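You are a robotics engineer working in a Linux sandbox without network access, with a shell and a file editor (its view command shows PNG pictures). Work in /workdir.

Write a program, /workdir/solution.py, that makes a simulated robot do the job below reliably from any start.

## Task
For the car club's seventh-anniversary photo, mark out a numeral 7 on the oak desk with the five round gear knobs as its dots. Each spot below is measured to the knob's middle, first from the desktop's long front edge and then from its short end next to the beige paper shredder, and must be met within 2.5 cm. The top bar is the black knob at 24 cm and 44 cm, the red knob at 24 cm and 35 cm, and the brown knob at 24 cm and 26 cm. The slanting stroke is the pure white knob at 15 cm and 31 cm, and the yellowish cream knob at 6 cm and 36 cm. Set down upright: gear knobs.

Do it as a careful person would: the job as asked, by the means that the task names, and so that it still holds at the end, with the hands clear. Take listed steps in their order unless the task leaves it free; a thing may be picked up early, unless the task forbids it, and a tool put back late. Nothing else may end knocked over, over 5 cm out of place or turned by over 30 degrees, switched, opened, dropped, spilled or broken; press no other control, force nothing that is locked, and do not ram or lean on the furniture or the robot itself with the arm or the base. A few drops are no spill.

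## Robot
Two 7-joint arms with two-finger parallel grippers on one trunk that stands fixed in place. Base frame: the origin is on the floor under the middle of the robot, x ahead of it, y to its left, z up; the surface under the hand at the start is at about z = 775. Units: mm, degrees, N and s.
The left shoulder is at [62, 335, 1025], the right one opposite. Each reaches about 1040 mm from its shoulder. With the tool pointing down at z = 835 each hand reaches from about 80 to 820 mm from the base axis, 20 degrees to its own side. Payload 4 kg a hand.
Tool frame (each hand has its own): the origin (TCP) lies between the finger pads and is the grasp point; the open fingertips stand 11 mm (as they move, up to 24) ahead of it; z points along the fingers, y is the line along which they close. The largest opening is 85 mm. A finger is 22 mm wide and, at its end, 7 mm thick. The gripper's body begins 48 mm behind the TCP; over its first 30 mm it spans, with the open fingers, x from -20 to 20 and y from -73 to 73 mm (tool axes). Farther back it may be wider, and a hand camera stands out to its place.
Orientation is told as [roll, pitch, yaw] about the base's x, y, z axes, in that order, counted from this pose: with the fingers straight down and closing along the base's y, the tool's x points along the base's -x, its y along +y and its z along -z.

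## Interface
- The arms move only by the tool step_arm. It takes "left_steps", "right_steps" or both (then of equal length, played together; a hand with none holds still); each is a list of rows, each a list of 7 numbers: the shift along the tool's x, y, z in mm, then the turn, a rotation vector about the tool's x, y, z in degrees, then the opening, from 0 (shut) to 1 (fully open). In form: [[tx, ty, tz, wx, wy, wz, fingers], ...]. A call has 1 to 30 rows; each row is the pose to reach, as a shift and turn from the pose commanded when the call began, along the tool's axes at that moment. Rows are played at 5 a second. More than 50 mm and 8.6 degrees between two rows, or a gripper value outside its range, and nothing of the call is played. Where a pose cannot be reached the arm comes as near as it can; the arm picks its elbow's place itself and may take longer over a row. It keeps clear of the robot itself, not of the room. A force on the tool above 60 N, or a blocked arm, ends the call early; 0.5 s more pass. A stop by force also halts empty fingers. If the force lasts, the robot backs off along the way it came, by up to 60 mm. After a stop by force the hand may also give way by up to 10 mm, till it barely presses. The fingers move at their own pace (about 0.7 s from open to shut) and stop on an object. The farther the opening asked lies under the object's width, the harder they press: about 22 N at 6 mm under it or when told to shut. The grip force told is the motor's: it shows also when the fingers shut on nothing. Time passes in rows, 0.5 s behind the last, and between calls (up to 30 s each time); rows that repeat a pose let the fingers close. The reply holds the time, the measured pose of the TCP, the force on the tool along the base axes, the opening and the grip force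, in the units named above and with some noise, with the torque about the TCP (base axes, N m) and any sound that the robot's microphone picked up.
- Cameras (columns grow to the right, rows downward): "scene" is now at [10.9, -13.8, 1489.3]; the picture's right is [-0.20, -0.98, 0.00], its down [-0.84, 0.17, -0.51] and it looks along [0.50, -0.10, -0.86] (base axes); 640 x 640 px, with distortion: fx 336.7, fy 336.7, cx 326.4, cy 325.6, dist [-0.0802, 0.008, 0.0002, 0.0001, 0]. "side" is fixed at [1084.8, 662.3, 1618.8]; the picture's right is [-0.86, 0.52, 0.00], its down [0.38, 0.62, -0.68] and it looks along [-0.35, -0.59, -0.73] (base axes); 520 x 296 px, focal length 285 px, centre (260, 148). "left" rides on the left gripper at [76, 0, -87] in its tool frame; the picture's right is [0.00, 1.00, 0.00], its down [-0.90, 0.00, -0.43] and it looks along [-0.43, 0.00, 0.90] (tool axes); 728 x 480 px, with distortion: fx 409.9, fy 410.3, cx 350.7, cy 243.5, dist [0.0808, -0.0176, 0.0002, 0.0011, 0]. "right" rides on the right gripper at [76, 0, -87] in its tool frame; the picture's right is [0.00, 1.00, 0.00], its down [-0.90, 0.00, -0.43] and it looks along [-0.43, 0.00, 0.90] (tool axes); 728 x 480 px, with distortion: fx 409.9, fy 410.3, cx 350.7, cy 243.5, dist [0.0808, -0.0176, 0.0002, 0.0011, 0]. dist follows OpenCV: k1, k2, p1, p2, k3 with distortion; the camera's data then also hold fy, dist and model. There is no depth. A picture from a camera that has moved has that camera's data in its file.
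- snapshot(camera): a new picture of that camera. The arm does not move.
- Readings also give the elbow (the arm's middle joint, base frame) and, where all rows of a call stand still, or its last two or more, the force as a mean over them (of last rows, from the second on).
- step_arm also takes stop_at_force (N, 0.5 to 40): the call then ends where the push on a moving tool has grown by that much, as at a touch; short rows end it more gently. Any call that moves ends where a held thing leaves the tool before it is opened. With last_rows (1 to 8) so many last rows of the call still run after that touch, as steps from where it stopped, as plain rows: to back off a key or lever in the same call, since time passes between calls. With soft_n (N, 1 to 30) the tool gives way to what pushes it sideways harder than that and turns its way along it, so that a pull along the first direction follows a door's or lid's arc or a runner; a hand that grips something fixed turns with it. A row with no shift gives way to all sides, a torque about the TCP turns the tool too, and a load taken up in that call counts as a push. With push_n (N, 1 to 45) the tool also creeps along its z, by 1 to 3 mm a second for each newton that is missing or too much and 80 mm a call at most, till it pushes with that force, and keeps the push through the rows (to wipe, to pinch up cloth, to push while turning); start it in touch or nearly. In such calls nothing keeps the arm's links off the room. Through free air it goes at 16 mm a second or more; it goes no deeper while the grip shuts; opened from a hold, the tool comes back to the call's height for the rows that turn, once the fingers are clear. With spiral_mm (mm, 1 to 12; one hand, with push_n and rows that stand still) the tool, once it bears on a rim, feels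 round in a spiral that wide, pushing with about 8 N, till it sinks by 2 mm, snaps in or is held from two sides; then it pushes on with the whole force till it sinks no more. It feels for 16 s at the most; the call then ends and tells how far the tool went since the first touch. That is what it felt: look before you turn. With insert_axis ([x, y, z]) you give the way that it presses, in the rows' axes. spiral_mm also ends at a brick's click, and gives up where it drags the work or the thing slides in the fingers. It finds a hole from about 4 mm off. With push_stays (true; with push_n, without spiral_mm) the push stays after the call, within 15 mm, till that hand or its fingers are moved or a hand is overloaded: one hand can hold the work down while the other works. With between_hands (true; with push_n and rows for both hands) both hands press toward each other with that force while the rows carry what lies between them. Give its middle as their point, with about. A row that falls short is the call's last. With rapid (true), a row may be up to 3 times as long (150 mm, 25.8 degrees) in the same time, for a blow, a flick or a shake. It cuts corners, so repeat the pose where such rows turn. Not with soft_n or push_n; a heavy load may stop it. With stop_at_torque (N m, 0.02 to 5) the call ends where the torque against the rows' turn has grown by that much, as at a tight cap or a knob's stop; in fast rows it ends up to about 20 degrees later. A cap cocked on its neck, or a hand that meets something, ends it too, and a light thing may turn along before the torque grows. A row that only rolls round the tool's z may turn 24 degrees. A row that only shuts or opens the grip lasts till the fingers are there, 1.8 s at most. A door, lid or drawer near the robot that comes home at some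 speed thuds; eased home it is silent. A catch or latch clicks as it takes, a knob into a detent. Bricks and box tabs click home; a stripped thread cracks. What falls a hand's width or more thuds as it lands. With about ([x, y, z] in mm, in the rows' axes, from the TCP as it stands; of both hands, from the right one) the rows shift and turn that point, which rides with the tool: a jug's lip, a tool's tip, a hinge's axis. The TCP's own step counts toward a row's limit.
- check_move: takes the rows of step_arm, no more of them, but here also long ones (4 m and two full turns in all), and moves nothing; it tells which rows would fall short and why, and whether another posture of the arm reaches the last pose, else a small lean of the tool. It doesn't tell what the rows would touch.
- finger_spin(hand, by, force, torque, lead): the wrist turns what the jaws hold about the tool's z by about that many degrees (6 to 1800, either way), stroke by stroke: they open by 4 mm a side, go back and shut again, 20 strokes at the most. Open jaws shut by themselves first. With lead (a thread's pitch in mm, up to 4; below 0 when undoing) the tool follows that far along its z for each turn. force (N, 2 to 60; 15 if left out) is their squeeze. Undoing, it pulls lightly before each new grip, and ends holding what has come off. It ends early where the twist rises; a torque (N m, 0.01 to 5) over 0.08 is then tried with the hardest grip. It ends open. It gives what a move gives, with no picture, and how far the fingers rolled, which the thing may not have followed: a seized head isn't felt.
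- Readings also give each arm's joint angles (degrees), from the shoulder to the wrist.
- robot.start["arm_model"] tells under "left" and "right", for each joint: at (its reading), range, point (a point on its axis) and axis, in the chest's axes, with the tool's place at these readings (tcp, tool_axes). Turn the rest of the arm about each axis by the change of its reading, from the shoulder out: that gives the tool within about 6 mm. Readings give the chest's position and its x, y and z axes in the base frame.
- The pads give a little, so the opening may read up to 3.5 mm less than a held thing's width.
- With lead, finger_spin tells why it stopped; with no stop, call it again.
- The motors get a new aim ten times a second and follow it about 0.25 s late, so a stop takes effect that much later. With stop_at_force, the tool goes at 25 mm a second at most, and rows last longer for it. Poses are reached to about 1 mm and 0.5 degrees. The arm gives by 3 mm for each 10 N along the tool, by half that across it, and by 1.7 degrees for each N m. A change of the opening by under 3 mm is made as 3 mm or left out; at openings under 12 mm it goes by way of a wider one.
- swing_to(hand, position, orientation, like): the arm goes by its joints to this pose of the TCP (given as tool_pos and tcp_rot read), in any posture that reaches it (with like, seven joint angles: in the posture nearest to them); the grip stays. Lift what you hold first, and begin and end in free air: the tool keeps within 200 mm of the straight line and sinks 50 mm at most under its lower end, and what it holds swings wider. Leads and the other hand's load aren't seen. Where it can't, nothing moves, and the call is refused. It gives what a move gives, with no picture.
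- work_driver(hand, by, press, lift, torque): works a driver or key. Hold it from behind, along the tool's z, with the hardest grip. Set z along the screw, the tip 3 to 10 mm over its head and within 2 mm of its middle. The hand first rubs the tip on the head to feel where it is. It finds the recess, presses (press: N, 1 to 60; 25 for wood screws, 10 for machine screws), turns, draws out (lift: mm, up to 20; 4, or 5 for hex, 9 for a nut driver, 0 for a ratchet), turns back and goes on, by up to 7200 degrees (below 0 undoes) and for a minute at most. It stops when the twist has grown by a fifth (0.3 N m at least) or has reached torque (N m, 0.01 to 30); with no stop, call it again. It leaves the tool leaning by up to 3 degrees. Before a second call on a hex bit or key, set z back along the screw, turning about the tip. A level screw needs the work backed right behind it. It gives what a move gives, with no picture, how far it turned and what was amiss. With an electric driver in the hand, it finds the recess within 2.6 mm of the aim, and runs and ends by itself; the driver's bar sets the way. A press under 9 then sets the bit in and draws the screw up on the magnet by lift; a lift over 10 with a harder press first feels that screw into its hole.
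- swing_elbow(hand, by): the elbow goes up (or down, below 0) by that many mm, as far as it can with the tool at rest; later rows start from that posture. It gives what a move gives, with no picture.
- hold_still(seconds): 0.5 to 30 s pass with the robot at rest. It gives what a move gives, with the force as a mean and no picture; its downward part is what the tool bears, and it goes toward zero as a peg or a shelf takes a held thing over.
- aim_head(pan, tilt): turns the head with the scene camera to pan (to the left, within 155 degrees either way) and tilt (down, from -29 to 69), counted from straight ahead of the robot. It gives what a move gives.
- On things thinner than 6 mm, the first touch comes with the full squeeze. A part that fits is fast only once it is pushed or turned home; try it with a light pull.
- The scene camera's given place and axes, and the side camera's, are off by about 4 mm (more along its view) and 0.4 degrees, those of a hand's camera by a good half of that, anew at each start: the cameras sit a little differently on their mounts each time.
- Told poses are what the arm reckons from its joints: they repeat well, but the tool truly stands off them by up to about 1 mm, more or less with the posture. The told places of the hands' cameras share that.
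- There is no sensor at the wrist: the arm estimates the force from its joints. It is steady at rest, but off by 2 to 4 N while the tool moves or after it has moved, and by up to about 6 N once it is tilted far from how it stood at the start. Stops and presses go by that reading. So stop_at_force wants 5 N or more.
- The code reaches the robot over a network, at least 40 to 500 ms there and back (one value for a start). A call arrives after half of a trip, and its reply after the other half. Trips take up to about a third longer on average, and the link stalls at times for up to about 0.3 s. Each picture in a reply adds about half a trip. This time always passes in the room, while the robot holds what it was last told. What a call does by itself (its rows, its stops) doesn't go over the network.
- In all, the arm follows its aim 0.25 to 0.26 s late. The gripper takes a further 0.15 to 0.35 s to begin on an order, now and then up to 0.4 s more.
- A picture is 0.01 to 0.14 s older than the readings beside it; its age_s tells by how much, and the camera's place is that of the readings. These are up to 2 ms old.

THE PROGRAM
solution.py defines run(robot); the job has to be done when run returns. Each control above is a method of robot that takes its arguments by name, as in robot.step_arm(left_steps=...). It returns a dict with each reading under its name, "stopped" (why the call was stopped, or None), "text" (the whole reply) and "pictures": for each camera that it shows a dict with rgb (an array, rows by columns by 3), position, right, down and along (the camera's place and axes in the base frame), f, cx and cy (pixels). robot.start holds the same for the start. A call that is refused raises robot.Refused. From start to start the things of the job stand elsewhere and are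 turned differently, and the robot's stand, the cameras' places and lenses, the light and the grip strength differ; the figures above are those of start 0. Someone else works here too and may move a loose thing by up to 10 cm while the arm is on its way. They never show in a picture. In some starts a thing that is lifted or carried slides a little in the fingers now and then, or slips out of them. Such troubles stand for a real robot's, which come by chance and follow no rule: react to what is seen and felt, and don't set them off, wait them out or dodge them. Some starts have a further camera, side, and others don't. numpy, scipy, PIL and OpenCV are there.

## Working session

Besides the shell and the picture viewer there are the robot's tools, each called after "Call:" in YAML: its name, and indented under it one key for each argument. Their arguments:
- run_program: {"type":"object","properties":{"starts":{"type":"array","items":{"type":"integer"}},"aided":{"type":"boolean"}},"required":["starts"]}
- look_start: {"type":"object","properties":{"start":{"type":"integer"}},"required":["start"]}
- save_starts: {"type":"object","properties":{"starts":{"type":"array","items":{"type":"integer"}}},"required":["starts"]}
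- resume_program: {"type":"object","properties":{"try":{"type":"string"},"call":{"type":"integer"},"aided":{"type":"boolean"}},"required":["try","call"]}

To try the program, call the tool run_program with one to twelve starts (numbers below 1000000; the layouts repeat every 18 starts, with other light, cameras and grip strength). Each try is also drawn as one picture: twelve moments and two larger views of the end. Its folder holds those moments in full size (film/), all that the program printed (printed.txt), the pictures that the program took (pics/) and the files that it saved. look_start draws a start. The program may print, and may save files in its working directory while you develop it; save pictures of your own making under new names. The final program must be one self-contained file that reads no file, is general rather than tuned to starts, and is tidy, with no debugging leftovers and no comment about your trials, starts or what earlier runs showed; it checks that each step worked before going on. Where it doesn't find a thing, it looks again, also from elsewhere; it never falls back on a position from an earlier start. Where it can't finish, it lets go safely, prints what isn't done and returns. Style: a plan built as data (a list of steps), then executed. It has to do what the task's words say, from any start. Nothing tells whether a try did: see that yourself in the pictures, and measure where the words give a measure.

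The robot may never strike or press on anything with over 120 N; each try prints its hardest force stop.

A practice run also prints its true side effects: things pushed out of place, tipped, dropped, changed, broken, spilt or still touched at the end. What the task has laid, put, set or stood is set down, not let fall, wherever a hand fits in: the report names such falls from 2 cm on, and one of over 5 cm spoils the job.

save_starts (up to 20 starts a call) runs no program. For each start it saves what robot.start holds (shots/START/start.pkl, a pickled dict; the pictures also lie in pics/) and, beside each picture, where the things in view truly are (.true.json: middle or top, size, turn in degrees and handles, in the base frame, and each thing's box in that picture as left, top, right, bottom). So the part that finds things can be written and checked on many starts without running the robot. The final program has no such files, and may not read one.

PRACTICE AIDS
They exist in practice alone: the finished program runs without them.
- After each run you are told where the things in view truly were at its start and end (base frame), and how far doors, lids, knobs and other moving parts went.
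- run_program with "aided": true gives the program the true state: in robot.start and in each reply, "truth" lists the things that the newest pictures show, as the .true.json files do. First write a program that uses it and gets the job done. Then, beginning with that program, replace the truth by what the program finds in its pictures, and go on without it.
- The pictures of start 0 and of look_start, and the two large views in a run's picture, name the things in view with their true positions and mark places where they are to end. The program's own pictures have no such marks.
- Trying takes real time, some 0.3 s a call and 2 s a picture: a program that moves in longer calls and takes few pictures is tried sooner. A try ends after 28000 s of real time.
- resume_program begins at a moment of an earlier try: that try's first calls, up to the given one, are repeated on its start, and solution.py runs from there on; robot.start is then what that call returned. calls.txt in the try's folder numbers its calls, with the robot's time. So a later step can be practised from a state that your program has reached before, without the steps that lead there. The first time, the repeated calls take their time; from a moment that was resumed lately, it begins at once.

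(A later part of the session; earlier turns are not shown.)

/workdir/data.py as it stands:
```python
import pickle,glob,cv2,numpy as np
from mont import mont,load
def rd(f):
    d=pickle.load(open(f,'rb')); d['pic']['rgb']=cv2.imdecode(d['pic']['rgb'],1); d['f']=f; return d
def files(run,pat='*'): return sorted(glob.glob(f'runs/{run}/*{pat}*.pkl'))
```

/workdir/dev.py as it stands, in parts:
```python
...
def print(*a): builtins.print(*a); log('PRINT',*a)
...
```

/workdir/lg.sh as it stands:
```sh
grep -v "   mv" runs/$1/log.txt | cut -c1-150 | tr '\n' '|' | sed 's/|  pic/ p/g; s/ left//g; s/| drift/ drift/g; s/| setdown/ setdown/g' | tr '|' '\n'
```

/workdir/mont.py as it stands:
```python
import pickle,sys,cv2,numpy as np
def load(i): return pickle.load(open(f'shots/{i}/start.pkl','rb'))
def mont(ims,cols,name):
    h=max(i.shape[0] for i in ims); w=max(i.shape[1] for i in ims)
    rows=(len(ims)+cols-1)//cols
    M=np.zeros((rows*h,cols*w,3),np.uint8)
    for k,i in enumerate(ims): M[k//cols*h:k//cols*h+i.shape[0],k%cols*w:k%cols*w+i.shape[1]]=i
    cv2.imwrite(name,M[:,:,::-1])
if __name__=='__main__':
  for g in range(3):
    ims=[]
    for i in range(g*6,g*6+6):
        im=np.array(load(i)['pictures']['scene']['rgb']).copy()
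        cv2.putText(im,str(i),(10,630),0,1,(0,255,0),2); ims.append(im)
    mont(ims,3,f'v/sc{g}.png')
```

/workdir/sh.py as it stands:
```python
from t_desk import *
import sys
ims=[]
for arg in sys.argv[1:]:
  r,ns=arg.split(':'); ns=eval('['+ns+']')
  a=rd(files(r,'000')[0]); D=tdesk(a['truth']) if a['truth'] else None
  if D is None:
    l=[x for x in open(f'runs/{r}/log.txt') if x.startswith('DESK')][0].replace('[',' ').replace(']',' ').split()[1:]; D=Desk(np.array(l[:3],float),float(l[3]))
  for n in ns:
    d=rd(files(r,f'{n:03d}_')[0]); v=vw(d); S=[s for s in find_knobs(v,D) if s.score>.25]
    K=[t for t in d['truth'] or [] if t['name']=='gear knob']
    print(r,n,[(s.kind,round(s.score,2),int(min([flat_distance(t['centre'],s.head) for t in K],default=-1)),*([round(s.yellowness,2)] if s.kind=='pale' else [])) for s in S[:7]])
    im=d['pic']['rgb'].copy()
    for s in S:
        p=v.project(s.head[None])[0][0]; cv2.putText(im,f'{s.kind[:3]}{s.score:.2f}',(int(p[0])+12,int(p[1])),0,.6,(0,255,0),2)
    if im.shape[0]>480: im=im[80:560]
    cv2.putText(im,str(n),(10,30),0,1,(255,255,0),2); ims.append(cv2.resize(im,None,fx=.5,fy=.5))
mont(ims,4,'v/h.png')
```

Call:
run_program:
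  starts: [7,12]
  aided: true

```text
start 7: the program ran to its end; ended at 520 s after 266 calls; force stops 0; side effects: none; picture: runs/008_start7/film.png
truly, at the start (base frame, mm): gear knob middle [728.0, 11.0, 799.0], turned -64.0 degrees; oak desk top [700.0, 7.0, 775.0], turned -135.0 degrees; gear knob middle [684.0, 77.0, 799.0], turned -161.0 degrees; gear knob middle [834.0, 85.0, 799.0], turned -45.0 degrees; gear knob middle [749.0, 118.0, 799.0], turned -105.0 degrees; gear knob middle [326.0, -299.0, 799.0], turned 143.0 degrees; label printer print key middle [625.0, -440.0, 877.0], slid to -0.0 (shut 0.0, open 3.0); label printer lid middle [733.0, -478.0, 893.0], turned to -0.0 degrees (shut 0.0, open 80.0); label printer middle [702.0, -447.0, 825.0], turned -135.0 degrees; CD case middle [716.0, -464.0, 1207.0], turned -135.0 degrees; CD case middle [723.0, -456.0, 1207.0], turned -135.0 degrees; CD case middle [701.0, -480.0, 1207.0], turned -135.0 degrees; CD case middle [739.0, -440.0, 1207.0], turned -135.0 degrees; CD case middle [732.0, -448.0, 1207.0], turned -135.0 degrees; CD case middle [747.0, -432.0, 1207.0], turned -135.0 degrees; CD case middle [710.0, -474.0, 1207.0], turned -135.0 degrees
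truly, at the end (base frame, mm): gear knob middle [699.0, -141.0, 799.0], turned -83.0 degrees; oak desk top [700.0, 7.0, 775.0], turned -135.0 degrees; gear knob middle [634.0, -205.0, 799.0], turned -62.0 degrees; gear knob middle [572.0, -270.0, 799.0], turned 20.0 degrees; gear knob middle [546.0, -166.0, 799.0], turned -74.0 degrees; gear knob middle [512.0, -70.0, 799.0], turned 167.0 degrees; CD case middle [614.0, -564.0, 1207.0], turned -135.0 degrees; CD case middle [625.0, -559.0, 1207.0], turned -135.0 degrees; CD case middle [632.0, -550.0, 1207.0], turned -135.0 degrees; CD case middle [638.0, -541.0, 1207.0], turned -135.0 degrees; CD case middle [649.0, -537.0, 1207.0], turned -135.0 degrees; CD case middle [654.0, -526.0, 1207.0], turned -135.0 degrees; CD case middle [661.0, -518.0, 1207.0], turned -135.0 degrees; CD case middle [669.0, -510.0, 1207.0], turned -135.0 degrees; CD case middle [677.0, -503.0, 1207.0], turned -135.0 degrees; label printer print key middle [625.0, -440.0, 877.0], slid to -0.0 (shut 0.0, open 3.0)
truly, parts that move: label printer print key slides from 0 (shut) to 3 (open) mm: -0 at the start, -0 to -0 on the way, -0 at the end; label printer lid turns from 0 (shut) to 80 (open) degrees: -0 at the start, -0 to -0 on the way, -0 at the end; laptop lid turns from 0 (shut) to 100 (open) degrees: -0 at the start, -0 to -0 on the way, -0 at the end; computer power key slides from 0 (shut) to 3 (open) mm: -0 at the start, -0 to -0 on the way, -0 at the end; keyboard tray slides from 0 (shut) to 200 (open) mm: 170 at the start, 170 to 170 on the way, 170 at the end; keyboard enter key slides from 0 (shut) to 3 (open) mm: -0 at the start, -0 to -0 on the way, -0 at the end; top desk drawer slides from 0 (shut) to 450 (open) mm: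 0 at the start, 0 to 0 on the way, 0 at the end; keyboard pad0 key slides from 0 (shut) to 3 (open) mm: -0 at the start, -0 to -0 on the way, -0 at the end
mess1 black failed: it is no longer where it was seen
mess1 brown failed: it slipped out of the fingers
mess it slipped out of the fingers
red knob: it slipped out of the fingers; looking again
red knob: it slipped out of the fingers; looking again
brown knob: it slipped out of the fingers; looking again
Done: all five knobs stand on their spots.

start 12: the program ran to its end; ended at 792 s after 396 calls; force stops 0; side effects: gear knob tipped; gear knob tipped; picture: runs/008_start12/film.png
truly, at the start (base frame, mm): gear knob middle [793.0, 72.0, 799.0], turned 87.0 degrees; oak desk top [771.0, 78.0, 775.0], turned -135.0 degrees; gear knob middle [758.0, 154.0, 799.0], turned 176.0 degrees; gear knob middle [882.0, 123.0, 799.0], turned 169.0 degrees; gear knob middle [813.0, 220.0, 799.0], turned -45.0 degrees; gear knob middle [426.0, -225.0, 799.0], turned 113.0 degrees; CD case middle [709.0, -471.0, 1207.0], turned -135.0 degrees; CD case middle [724.0, -455.0, 1207.0], turned -135.0 degrees; CD case middle [732.0, -447.0, 1207.0], turned -135.0 degrees; CD case middle [739.0, -439.0, 1207.0], turned -135.0 degrees; CD case middle [685.0, -494.0, 1207.0], turned -135.0 degrees; CD case middle [702.0, -480.0, 1207.0], turned -135.0 degrees; CD case middle [748.0, -432.0, 1207.0], turned -135.0 degrees; CD case middle [720.0, -466.0, 1207.0], turned -135.0 degrees; CD case middle [696.0, -489.0, 1207.0], turned -135.0 degrees; CD case middle [757.0, -425.0, 1207.0], turned -135.0 degrees
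truly, at the end (base frame, mm): gear knob middle [769.0, -71.0, 799.0], turned 80.0 degrees; oak desk top [771.0, 78.0, 775.0], turned -135.0 degrees; gear knob middle [580.0, -128.0, 794.0], turned 61.0 degrees; gear knob middle [865.0, 56.0, 766.0], turned 126.0 degrees; gear knob middle [888.0, 213.0, 799.0], turned -46.0 degrees; gear knob middle [585.0, 0.0, 799.0], turned 147.0 degrees; CD case middle [685.0, -494.0, 1207.0], turned -135.0 degrees; CD case middle [696.0, -489.0, 1207.0], turned -135.0 degrees; CD case middle [702.0, -480.0, 1207.0], turned -135.0 degrees; CD case middle [709.0, -471.0, 1207.0], turned -135.0 degrees
truly, parts that move: label printer print key slides from 0 (shut) to 3 (open) mm: -0 at the start, -0 to -0 on the way, -0 at the end; laptop lid turns from 0 (shut) to 100 (open) degrees: -0 at the start, -0 to -0 on the way, -0 at the end; keyboard pad6 key slides from 0 (shut) to 3 (open) mm: -0 at the start, -0 to -0 on the way, -0 at the end; keyboard pad3 key slides from 0 (shut) to 3 (open) mm: -0 at the start, -0 to -0 on the way, -0 at the end; keyboard pad5 key slides from 0 (shut) to 3 (open) mm: -0 at the start, -0 to -0 on the way, -0 at the end; keyboard pad2 key slides from 0 (shut) to 3 (open) mm: -0 at the start, -0 to -0 on the way, -0 at the end; keyboard pad4 key slides from 0 (shut) to 3 (open) mm: -0 at the start, -0 to -0 on the way, -0 at the end; keyboard pad1 key slides from 0 (shut) to 3 (open) mm: -0 at the start, -0 to -0 on the way, -0 at the end
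mess it slipped out of the fingers
mess1 white failed: it is no longer where it was seen
mess1 cream failed: it slipped out of the fingers
red knob: the left arm did not get there: the pose was out of reach; looking again
place red failed: the left arm did not get there: the pose was out of reach
place brown failed: the brown knob is not to be seen on the desk
white knob: the left arm did not get there: the pose was out of reach; looking again
place white failed: the left arm did not get there: the pose was out of reach
cream knob: the pose was out of reach; looking again
red knob: the left arm did not get there: the pose was out of reach; looking again
place red failed: the left arm did not get there: the pose was out of reach
place brown failed: the brown knob is not to be seen on the desk
white knob: the left arm did not get there: the pose was out of reach; looking again
place white failed: the left arm did not get there: the pose was out of reach
red knob: the left arm did not get there: the pose was out of reach; looking again
place red failed: the left arm did not get there: the pose was out of reach
place brown failed: the brown knob is not to be seen on the desk
white knob: the left arm did not get there: the pose was out of reach; looking again
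place white failed: the left arm did not get there: the pose was out of reach
red knob: the left arm did not get there: the pose was out of reach; looking again
place red failed: the left arm did not get there: the pose was out of reach
place brown failed: the brown knob is not to be seen on the desk
white knob: the left arm did not get there: the pose was out of reach; looking again
place white failed: the left arm did not get there: the pose was out of reach
Not done: these knobs are not standing on their spots: red, brown, white
```

```bash
cd /workdir && sh lg.sh 008_start12 | sed 's/ w 44 z.*809.0//; s/drift.*tilt [0-9]*//' | cut -c1-200 | head -64; grep -B12 -A8 -m1 "PRINT red knob" runs/008_start12/log.txt | cut -c1-330
```

```text
  pic 0 scene p 1 p 2
DESK [ 284.9 -209.7  775. ] 44.9 p 3 scene p 4 p 5 p 6
MESS black 100 0 (325, 400) p 7
INSPECT black [154. 558.] tilt 0 foot -160 err [-4.0, 2.6, 0.0] tilt 0
TRANSFER [154. 557.] [-20.  20.   0.] -> [149. 300.] [-39.  20.   0.] p 8  setdown 1.0 32.3 p 9
INSPECT black [153. 299.] tilt 0 foot -141 err [-2.5, 1.2, 0.0] tilt 0
TRANSFER [151. 299.] [-39.  40. 180.] -> [322. 399.] [-34.  60.   0.] w 44 z 808.0 797.0 p 10  setdown 1.5 31.7
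MESS brown 68 0 (270, 590) p 11
INSPECT brown [181. 657.] tilt 0 foot -166 err [-4.0, 2.7, 0.0] tilt 0
TRANSFER [180. 656.] [-14.  30.   0.] -> [149. 300.] [-39.  30.   0.] p 12  setdown 1.3 32.6 p 13
INSPECT brown [151. 300.] tilt 0 foot -141 err [-3.6, 2.2, 0.0] tilt 0
TRANSFER [150. 300.] [-39.  27. 180.] -> [268. 589.] [-21.  41.   0.] 800.0 p 14  setdown 18.4 31.1
MESS red 68 100 (150, 258) p 15
INSPECT red [ 74. 592.] tilt 0 foot -166 err [-1.1, 2.0, 0.0] tilt 0
TRANSFER [ 73. 592.] [-14.  15.   0.] -> [149. 300.] [-39.  15.   0.] p 16  setdown 0.1 32.5 p 17
INSPECT red [151. 301.] tilt 0 foot -141 err [-1.0, 2.7, 0.0] tilt 0
TRANSFER [150. 301.] [-39.  27. 180.] -> [148. 300.] [-39.  41.   0.] 800.0 p 18 
PRINT mess it slipped out of the fingers p 19 p 20 p 21
INSPECT red [153. 299.] tilt 0 foot -141 err [0.0, 2.2, 0.0] tilt 0
TRANSFER [152. 299.] [-39.  27. 180.] -> [148. 300.] [-39.  41.   0.] 800.0 p 22  setdown -1.1 31.8 p 23 p 24 p 25
INSPECT red [150. 296.] tilt 68 foot 3 err [-1.1, 2.4, 0.6] tilt 68
TRANSFER [150. 296.] [-36.   0.   0.] -> [150. 258.] [ -42.    0. -100.] w 44 z 808.0 808.0 p 26  setdown 0.0 32.3
MESS white 0 0 (150, 314) p 27
INSPECT white [ 67. 678.] tilt 0 foot -171 err [-0.9, 1.1, 0.0] tilt 0
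TRANSFER [ 66. 677.] [-9. 15.  0.] -> [150. 313.] [12. 15.  0.] p 28
PRINT mess1 white failed: it is no longer where it was seen
MESS cream 0 0 (25, 25) p 29
INSPECT cream [109.  91.] tilt 0 foot -123 err [-0.2, 2.2, 0.0] tilt 0
TRANSFER [109.  91.] [-57.   0.   0.] -> [25. 25.] [-64.   0.   0.] p 30 
PRINT mess1 cream failed: it slipped out of the fingers
=========== REAL p 31 scene p 32 p 33 p 34 p 35 p 36 p 37
INSPECT black [323. 401.] tilt 102 foot -4 err [-1.0, 2.4, 0.6] tilt 103
TRANSFER [320. 400.] [-38.  63.   0.] -> [318. 400.] [-34.  39. 180.] w 44 z 801.0 808.0 p 38  setdown 1.2 32.0 p 39 p 40 p 41
INSPECT black [324. 401.] tilt 0 foot -146 err [0.1, 2.0, 0.0] tilt 0
TRANSFER [322. 401.] [-44.  40.   0.] -> [238. 439.] [-30.  40.   0.] w 44 z 808.0 808.0 p 42  setdown 0.8 31.5 p 43 p 44 p 45
INSPECT black [241. 441.] tilt 0 foot -150 err [-1.3, 2.2, 0.0] tilt 0 p 46 p 47 p 48
INSPECT red [151. 261.] tilt 68 foot 100 err [0.1, 1.1, 0.6] tilt 68
TRANSFER [148. 262.] [18. 15.  0.] -> [131. 263.] [-82.  15.   0.] w 48 z 806.0 806.0
PRINT red knob: the arm did not get there: the pose was out of reach; looking again
PRINT place red failed: the arm did not get there: the pose was out of reach p 49 scene p 50 p 51 p 52 p 53 p 54 p 55 p 56 p 57 p 58 p 59 p 60 p 61
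PRINT place brown failed: the brown knob is not to be seen on the desk p 62
INSPECT white [125. 726.] tilt 0 foot -172 err [-0.9, 1.3, 0.0] tilt 0 p 63 p 64 p 65
INSPECT red [151. 261.] tilt 68 foot 100 err [0.1, 1.1, 0.6] tilt 68
TRANSFER [148. 262.] [18. 15.  0.] -> [132. 203.] [-87.  15.   0.] w 48 z 806.0 806.0
PRINT white knob: the arm did not get there: the pose was out of reach; looking again
PRINT place white failed: the arm did not get there: the pose was out of reach p 66
INSPECT cream [94. 83.] tilt 0 foot -122 err [1.0, 1.1, 0.0] tilt 0
TRANSFER [94. 83.] [-58.   0.   0.] -> [ 60. 360.] [-33.   0.   0.] p 67 
PRINT cream knob: the pose was out of reach; looking again setdown 2.7 32.7 p 68 p 69 p 70
INSPECT cream [172. 165.] tilt 0 foot -130 err [-0.2, 2.0, 0.0] tilt 0
TRANSFER [171. 165.] [-50.  15.   0.] -> [ 59. 360.] [-33.  15.   0.] p 71  setdown 0.1 32.2 p 72
INSPECT cream [ 61. 362.] tilt 0 foot -148 err [-0.4, 2.7, 0.0] tilt 0 p 73 p 74 p 75 p 76
INSPECT red [151. 261.] tilt 68 foot 100 err [0.1, 1.1, 0.6] tilt 68
TRANSFER [148. 262.] [18. 15.  0.] -> [132. 243.] [-84.  15.   0.] w 48 z 806.0 806.0
PRINT red knob: the arm did not get there: the pose was out of reach; looking again
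PRINT place red failed: the arm did not get there: the pose was out of reach p 77 scene p 78 p 79 p 80 p 81 p 82 p 83 p 84 p 85 p 86 p 87 p 88 p 89
PRINT place brown failed: the brown knob is not to be seen on the desk p 90
INSPECT white [124. 726.] tilt 0 foot -172 err [-0.9, 1.8, 0.0] tilt 0 p 91 p 92 p 93
INSPECT red [151. 261.] tilt 68 foot 100 err [-0.0, 0.8, 0.6] tilt 68
TRANSFER [148. 262.] [18. 15.  0.] -> [132. 203.] [-87.  15.   0.] w 48 z 806.0 806.0
PRINT white knob: the arm did not get there: the pose was out of reach; looking again
PRINT place white failed: the arm did not get there: the pose was out of reach p 94 p 95 p 96 p 97
INSPECT red [151. 261.] tilt 68 foot 100 err [0.1, 1.1, 0.6] tilt 68
TRANSFER [148. 262.] [18. 15.  0.] -> [132. 243.] [-84.  15.   0.] w 48 z 806.0 806.0
   mv t 390.7 [648.9, -120.6, 900.0] F [0.5, -1.0, 0.9] w 84.9 0.0 J [62, 58, 56, 64, 126, -55, -160] 
  pic 45 left
INSPECT black [241. 441.] tilt 0 foot -150 err [-1.3, 2.2, 0.0] tilt 0
   mv t 393.2 [556.6, -107.1, 900.5] F [2.1, -0.9, 2.0] w 84.9 0.1 J [69, 46, 50, 85, 126, -45, -141] 
  pic 46 left
   mv t 396.0 [595.0, -0.7, 900.7] F [0.0, -1.0, 0.9] w 84.9 0.1 J [57, 42, 47, 91, 123, -46, -124] 
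  pic 47 left
   mv t 398.9 [446.6, -162.9, 899.4] F [0.3, -0.1, 2.0] w 84.9 0.0 J [86, 45, 55, 92, 128, -42, -151] 
  pic 48 left
INSPECT red [151. 261.] tilt 68 foot 100 err [0.1, 1.1, 0.6] tilt 68
TRANSFER [148. 262.] [18. 15.  0.] -> [131. 263.] [-82.  15.   0.] w 48 z 806.0 806.0
   mv t 402.1 [508.8, -147.7, 888.9] F [0.4, -1.6, 2.2] w 64.8 0.2 J [86, 79, 104, 76, 95, -86, -176] ['left hand out of reach, approached as far as the arm can: row 6 (row 6: joint 7 at its end (1 is at the shoulder); short by 8.0 mm and 3.0 degrees)']
PRINT red knob: the left arm did not get there: the pose was out of reach; looking again
   mv t 403.1 [508.9, -147.6, 889.1] F [0.4, -1.7, 2.0] w 64.8 0.0 J [86, 79, 104, 76, 96, -86, -176] ['left hand out of reach, approached as far as the arm can: row 1 (row 1: joint 7 at its end (1 is at the shoulder); short by 0.0 mm and 8.0 degrees)']
   mv t 404.5 [508.9, -147.6, 889.1] F [0.5, -1.7, 2.0] w 84.9 0.2 J [86, 79, 104, 76, 96, -86, -176] ['left hand out of reach, approached as far as the arm can: row 1 (row 1: joint 7 at its end (1 is at the shoulder); short by 1.0 mm and 6.0 degrees)']
PRINT place red failed: the left arm did not get there: the pose was out of reach
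   mv t 409.7 [431.2, 400.7, 1080.9] F [1.0, -0.9, 0.7] w 84.9 0.1 J [44, 44, 111, 91, 138, -104, -128] 
  pic 49 scene
   mv t 414.8 [813.7, 62.5, 1021.3] F [-0.5, 0.2, 1.9] w 84.9 0.1 J [36, 64, 85, 34, 100, -82, -161] 
  pic 50 left
   mv t 419.4 [479.6, -313.7, 1022.5] F [-0.3, -1.8, 0.3] w 84.9 0.0 J [76, 62, 85, 40, 102, -85, -158] 
```

View /workdir/runs/008_start12/film.png

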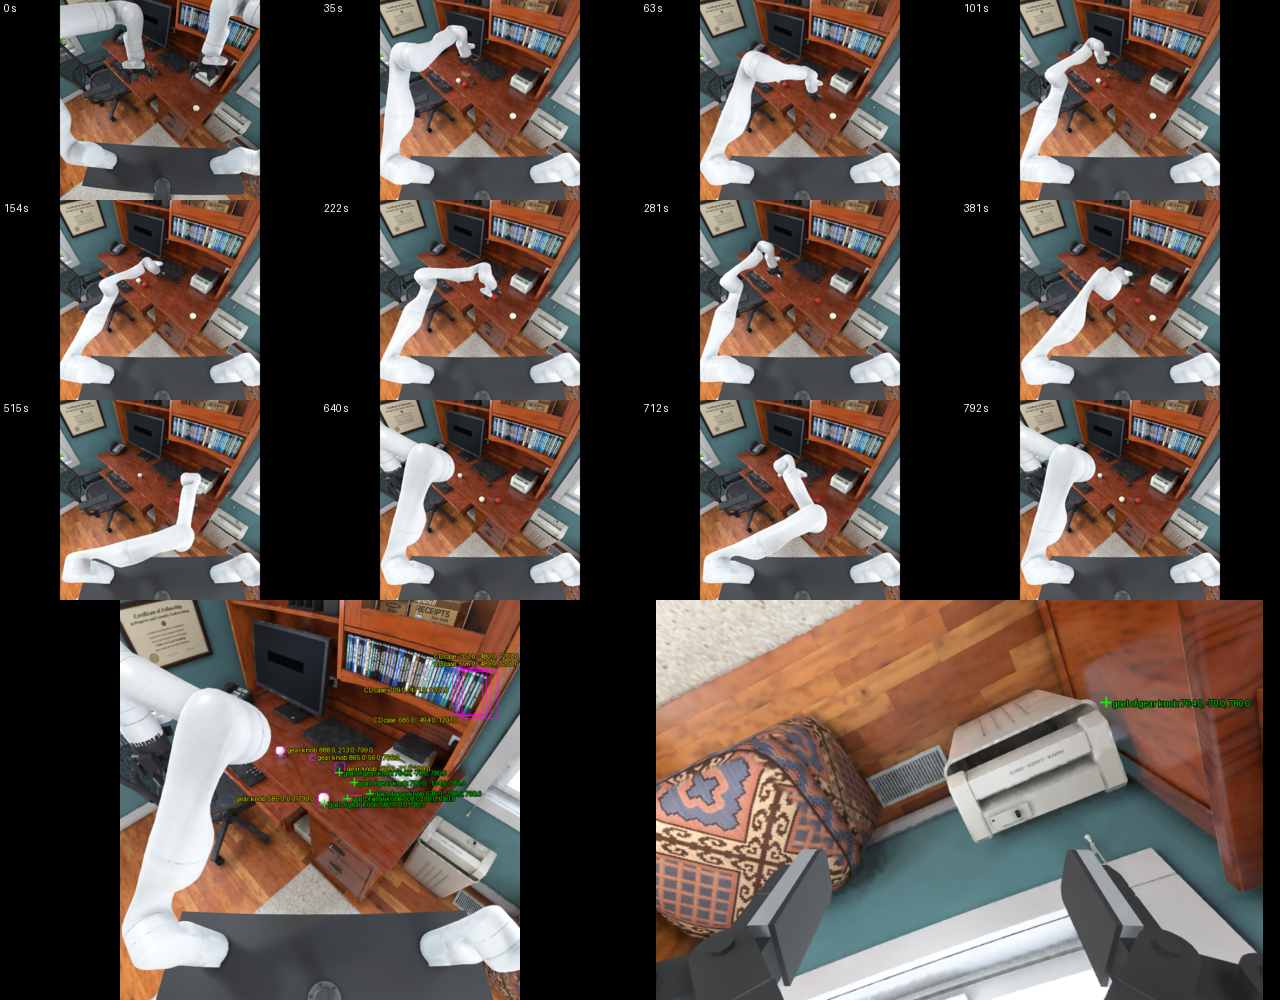

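```bash
cd /workdir && sed -n '/pic 13 /,/pic 16 /p' runs/008_start12/log.txt | cut -c1-230; echo ....; sed -n '/pic 37 /,/pic 40 /p' runs/008_start12/log.txt | cut -c1-230; python3 - <<'E'
from t_desk import *
for f in files('008_start12')[12:34]:
    d=rd(f); print(f[-12:-4],[(t['centre'],t['tilt']) for t in d['truth'] if t['name']=='gear knob' and t['centre'][0]>840 and t['centre'][1]<100],end=' ')
E
python3 sh.py '008_start12:15,27,31,33,34,50,55,56'
```

```text
  pic 13 left
INSPECT brown [151. 300.] tilt 0 foot -141 err [-3.6, 2.2, 0.0] tilt 0
TRANSFER [150. 300.] [-39.  27. 180.] -> [268. 589.] [-21.  41.   0.] w 44 z 809.0 800.0
   mv t 125.2 [579.3, -85.5, 914.8] F [1.8, -0.9, 1.7] w 85.2 0.0 J [5, 68, -87, 80, 86, 74, -48] 
   mv t 131.9 [603.5, -103.8, 860.5] F [0.2, -0.2, 1.5] w 61.1 0.1 J [6, 76, -86, 80, 96, 70, 131] 
  pic 14 left
 drift [ 3.5 -4.   0. ] err [-0.1, -1.8, 0.0] tilt 0
   mv t 135.5 [607.0, -107.1, 809.2] F [0.6, -1.0, 1.7] w 61.1 0.1 J [7, 79, -82, 79, 99, 66, 129] 
   mv t 137.7 [607.0, -107.1, 809.6] F [0.5, -1.1, 1.6] w 43.7 32.3 J [7, 79, -82, 79, 99, 66, 129] 
   mv t 144.4 [828.2, -7.6, 838.4] F [0.1, -0.8, 1.5] w 43.1 31.8 J [2, 85, -89, 52, 104, 60, 22] 
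   mv t 147.8 [891.9, 15.7, 839.4] F [0.2, -0.5, 1.6] w 43.1 31.6 J [5, 88, -92, 40, 109, 56, -28] 
   mv t 150.7 [891.3, 14.9, 817.9] F [-0.5, -2.1, 4.2] w 43.1 31.8 J [4, 90, -92, 41, 110, 55, -29] ["stopped in row 11 (left hand): the force on the tool changed by as much as was asked; the commanded pose now lies on the row's l
   mv t 151.8 [891.4, 15.8, 820.8] F [1.4, -1.7, 1.3] w 43.1 30.9 J [5, 89, -92, 40, 110, 56, -29] 
   mv t 153.7 [892.3, 14.7, 817.9] F [1.1, -0.6, 1.7] w 43.1 31.1 J [4, 89, -91, 41, 110, 54, -31] ["stopped in row 6 (left hand): the force on the tool changed by as much as was asked; the commanded pose now lies on the row's lin
 setdown 18.4 31.1
   mv t 155.4 [892.3, 15.9, 818.2] F [0.5, -1.0, 1.7] w 61.7 0.1 J [4, 89, -92, 40, 109, 55, -30] 
MESS red 68 100 (150, 258)
   mv t 157.1 [891.7, 13.6, 878.6] F [-0.6, -0.5, 2.3] w 61.7 0.0 J [6, 84, -94, 38, 107, 59, -26] 
   mv t 159.7 [727.6, 163.1, 900.7] F [0.8, -0.7, 1.3] w 85.2 0.2 J [-17, 77, -96, 75, 97, 82, -45] 
  pic 15 left
INSPECT red [ 74. 592.] tilt 0 foot -166 err [-1.1, 2.0, 0.0] tilt 0
TRANSFER [ 73. 592.] [-14.  15.   0.] -> [149. 300.] [-39.  15.   0.] w 44 z 809.0 809.0
   mv t 161.9 [757.1, 156.2, 861.0] F [-0.1, -0.9, 1.0] w 61.1 0.1 J [-8, 80, -93, 54, 91, 85, -32] 
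  pic 16 left
....
  pic 37 left
INSPECT black [323. 401.] tilt 102 foot -4 err [-1.0, 2.4, 0.6] tilt 103
TRANSFER [320. 400.] [-38.  63.   0.] -> [318. 400.] [-34.  39. 180.] w 44 z 801.0 808.0
   mv t 329.5 [794.6, -153.0, 851.9] F [0.4, -1.1, 1.9] w 60.8 0.0 J [5, 83, -67, 69, 142, 31, -81] 
  pic 38 left
 drift [0.5 0.  0. ] err [-0.5, 2.4, 0.6] tilt 103
   mv t 333.1 [794.3, -154.4, 800.9] F [0.3, -1.2, 2.4] w 60.8 0.0 J [6, 88, -68, 67, 150, 31, -83] 
   mv t 335.3 [794.3, -154.4, 801.3] F [0.3, -0.9, 2.4] w 43.1 32.2 J [6, 88, -68, 67, 150, 31, -83] 
   mv t 342.0 [793.1, -151.9, 836.8] F [1.3, -1.0, 1.5] w 43.1 32.0 J [41, 66, 23, 50, 138, -26, -2] 
   mv t 343.9 [792.3, -153.0, 838.4] F [1.4, -1.6, 1.6] w 43.1 32.5 J [40, 68, 23, 43, 146, -34, 17] 
   mv t 347.3 [793.0, -153.4, 808.8] F [1.0, -0.6, 5.3] w 43.1 32.0 J [41, 70, 23, 44, 145, -30, 18] 
 setdown 1.2 32.0
   mv t 349.6 [793.0, -153.3, 808.8] F [1.0, -1.1, 1.6] w 60.8 0.0 J [41, 70, 23, 44, 145, -30, 18] 
   mv t 351.7 [792.8, -152.5, 910.9] F [0.7, -2.7, 0.7] w 60.8 0.1 J [41, 64, 28, 38, 146, -44, 14] 
   mv t 358.3 [763.5, -133.5, 895.2] F [0.9, -2.1, 1.1] w 84.9 0.1 J [47, 67, 52, 39, 123, -57, -160] 
  pic 39 left
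   mv t 361.1 [787.0, -17.6, 906.9] F [0.8, -0.8, 0.8] w 84.9 0.1 J [41, 61, 49, 52, 120, -55, -143] 
  pic 40 left
012_left [] 013_left [] 014_left [] 015_left [([868.0, 35.0, 766.0], 180)] 016_left [([868.0, 35.0, 766.0], 180)] 017_left [([868.0, 36.0, 766.0], 180)] 018_left [([868.0, 36.0, 766.0], 180)] 019_left [([868.0, 37.0, 766.0], 180)] 020_left [([868.0, 37.0, 766.0], 180)] 021_left [([868.0, 37.0, 766.0], 180)] 022_left [([868.0, 37.0, 766.0], 180)] 023_left [([868.0, 38.0, 766.0], 180)] 024_left [([868.0, 38.0, 766.0], 180)] 025_left [([868.0, 38.0, 766.0], 180)] 026_left [([868.0, 38.0, 766.0], 180)] 027_left [([867.0, 39.0, 766.0], 180)] 028_left [([867.0, 39.0, 766.0], 180)] 029_left [([867.0, 39.0, 766.0], 180)] 030_left [([867.0, 39.0, 766.0], 180)] 31_scene [([867.0, 40.0, 766.0], 180)] 032_left [([867.0, 40.0, 766.0], 180)] 033_left [([867.0, 40.0, 766.0], 180)] 008_start12 15 [('pale', 0.97, 1, 0.02), ('red', 0.86, 2)]
008_start12 27 [('pale', 0.97, 1, 0.01)]
008_start12 31 [('pale', 0.97, 4, 0.07), ('pale', 0.96, 9, 0.03), ('red', 0.9, 6), ('black', 0.89, 4), ('brown', 0.53, 329), ('black', 0.51, 306), ('black', 0.47, 430)]
008_start12 33 [('pale', 0.97, 1, 0.06), ('red', 0.74, 0), ('pale', 0.38, 136, -0.0)]
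008_start12 34 [('pale', 0.97, 1, 0.01)]
008_start12 50 [('pale', 0.94, 2, 0.01), ('black', 0.53, 0), ('pale', 0.28, 148, -0.0), ('black', 0.28, 77)]
008_start12 55 [('pale', 0.98, 1, 0.0), ('black', 0.31, 194)]
008_start12 56 []
```

View /workdir/v/h.png

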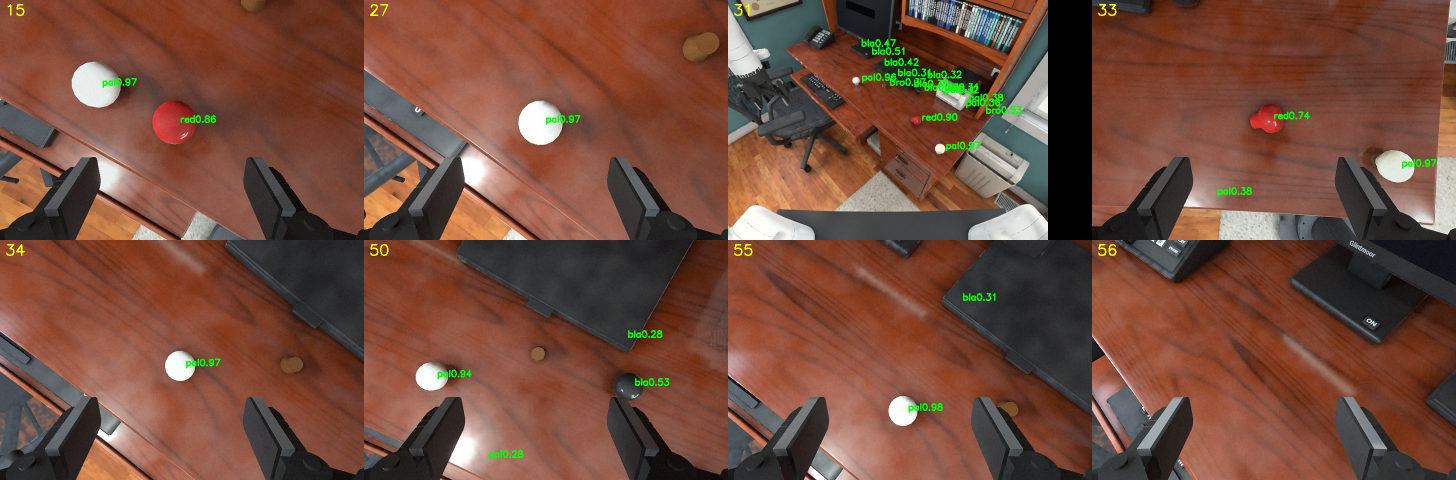

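```bash
cd /workdir && grep -n -E " (404\.[0-9]|409\.[0-9]|159\.[0-9])" runs/008_start12/calls.txt | cut -c1-120; head -3 runs/008_start12/calls.txt | cut -c1-200; python3 -c "
from data import *; print(load(0)['arm_model']['left']['range'])"
cat > solution.py <<'E'
import numpy as np
def run(robot):
    def sh(r): print(r['t'],r['left_tool_pos'],r['left_tcp_rot'],r['left_joint angles'],r['left_elbow'],[x[:200] for x in r['text'].split('\n') if not x.startswith(('t:','left_','right_','chest','head','left joints','right joints'))])
    s=robot.start; sh(s)
    for i in range(2):
        try: sh(robot.swing_to(hand='left',position=[431,400,1080],orientation=[0,0,-170],like=[-6,9,5,90,0,80,2])); break
        except robot.Refused as e: print('REF',e)
        sh(robot.swing_elbow(hand='left',by=300))
E
```

```text
65:65 159.7 s step_arm
66:66 159.9 s snapshot
179:179 404.5 s step_arm
180:180 409.7 s step_arm
181:181 409.9 s snapshot
1 3.7 s step_arm
2 10.4 s step_arm
3 11.7 s step_arm
[[-175.0, 175.0], [-126.0, 126.0], [-175.0, 175.0], [2.0, 145.0], [-175.0, 175.0], [-117.0, 117.0], [-175.0, 175.0]]
```

Call:
resume_program:
  try: "008_start12"
  call: 180

```text
start 12: the program ran to its end; ended at 430 s after 3 calls; force stops 0; side effects: gear knob tipped; gear knob tipped; picture: runs/009_start12/film.png
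truly, at the start (base frame, mm): gear knob middle [793.0, 72.0, 799.0], turned 87.0 degrees; oak desk top [771.0, 78.0, 775.0], turned -135.0 degrees; gear knob middle [758.0, 154.0, 799.0], turned 176.0 degrees; gear knob middle [882.0, 123.0, 799.0], turned 169.0 degrees; gear knob middle [813.0, 220.0, 799.0], turned -45.0 degrees; gear knob middle [426.0, -225.0, 799.0], turned 113.0 degrees; CD case middle [709.0, -471.0, 1207.0], turned -135.0 degrees; CD case middle [724.0, -455.0, 1207.0], turned -135.0 degrees; CD case middle [732.0, -447.0, 1207.0], turned -135.0 degrees; CD case middle [739.0, -439.0, 1207.0], turned -135.0 degrees; CD case middle [685.0, -494.0, 1207.0], turned -135.0 degrees; CD case middle [702.0, -480.0, 1207.0], turned -135.0 degrees; CD case middle [748.0, -432.0, 1207.0], turned -135.0 degrees; CD case middle [720.0, -466.0, 1207.0], turned -135.0 degrees; CD case middle [696.0, -489.0, 1207.0], turned -135.0 degrees; CD case middle [757.0, -425.0, 1207.0], turned -135.0 degrees
truly, at the end (base frame, mm): gear knob middle [769.0, -71.0, 799.0], turned 80.0 degrees; oak desk top [771.0, 78.0, 775.0], turned -135.0 degrees; gear knob middle [580.0, -128.0, 794.0], turned 61.0 degrees; gear knob middle [867.0, 44.0, 766.0], turned 126.0 degrees; gear knob middle [888.0, 213.0, 799.0], turned -46.0 degrees; gear knob middle [409.0, -219.0, 799.0], turned 113.0 degrees; CD case middle [685.0, -494.0, 1207.0], turned -135.0 degrees; CD case middle [696.0, -489.0, 1207.0], turned -135.0 degrees; CD case middle [702.0, -480.0, 1207.0], turned -135.0 degrees; CD case middle [709.0, -471.0, 1207.0], turned -135.0 degrees
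truly, parts that move: laptop lid turns from 0 (shut) to 100 (open) degrees: -0 at the start, -0 to -0 on the way, -0 at the end; keyboard pad6 key slides from 0 (shut) to 3 (open) mm: -0 at the start, -0 to -0 on the way, -0 at the end; keyboard pad3 key slides from 0 (shut) to 3 (open) mm: -0 at the start, -0 to -0 on the way, -0 at the end; keyboard pad5 key slides from 0 (shut) to 3 (open) mm: -0 at the start, -0 to -0 on the way, -0 at the end; keyboard pad2 key slides from 0 (shut) to 3 (open) mm: -0 at the start, -0 to -0 on the way, -0 at the end; keyboard pad4 key slides from 0 (shut) to 3 (open) mm: -0 at the start, -0 to -0 on the way, -0 at the end; keyboard pad1 key slides from 0 (shut) to 3 (open) mm: -0 at the start, -0 to -0 on the way, -0 at the end; computer power key slides from 0 (shut) to 3 (open) mm: -0 at the start, -0 to -0 on the way, -0 at the end
409.7 [431.2, 400.6, 1081.2] [-0.1, -0.2, -170.1] [44.2, 44.4, 110.8, 91.2, 138.0, -103.5, -128.0] [284.1, 131.8, 1321.0] []
REF it found no way there; nothing moved
412.8 [431.4, 400.4, 1080.7] [-0.1, -0.2, -170.2] [32.7, 12.1, 54.5, 91.1, 170.2, -82.1, -167.3] [143.0, 286.0, 1435.0] ['left hand out of reach, approached as far as the arm can: row 1']
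430.0 [431.3, 400.0, 1080.4] [-0.2, 0.1, -170.2] [-6.7, 9.0, 4.8, 90.2, -0.6, 80.7, 1.8] [126.1, 342.8, 1440.0] []
```

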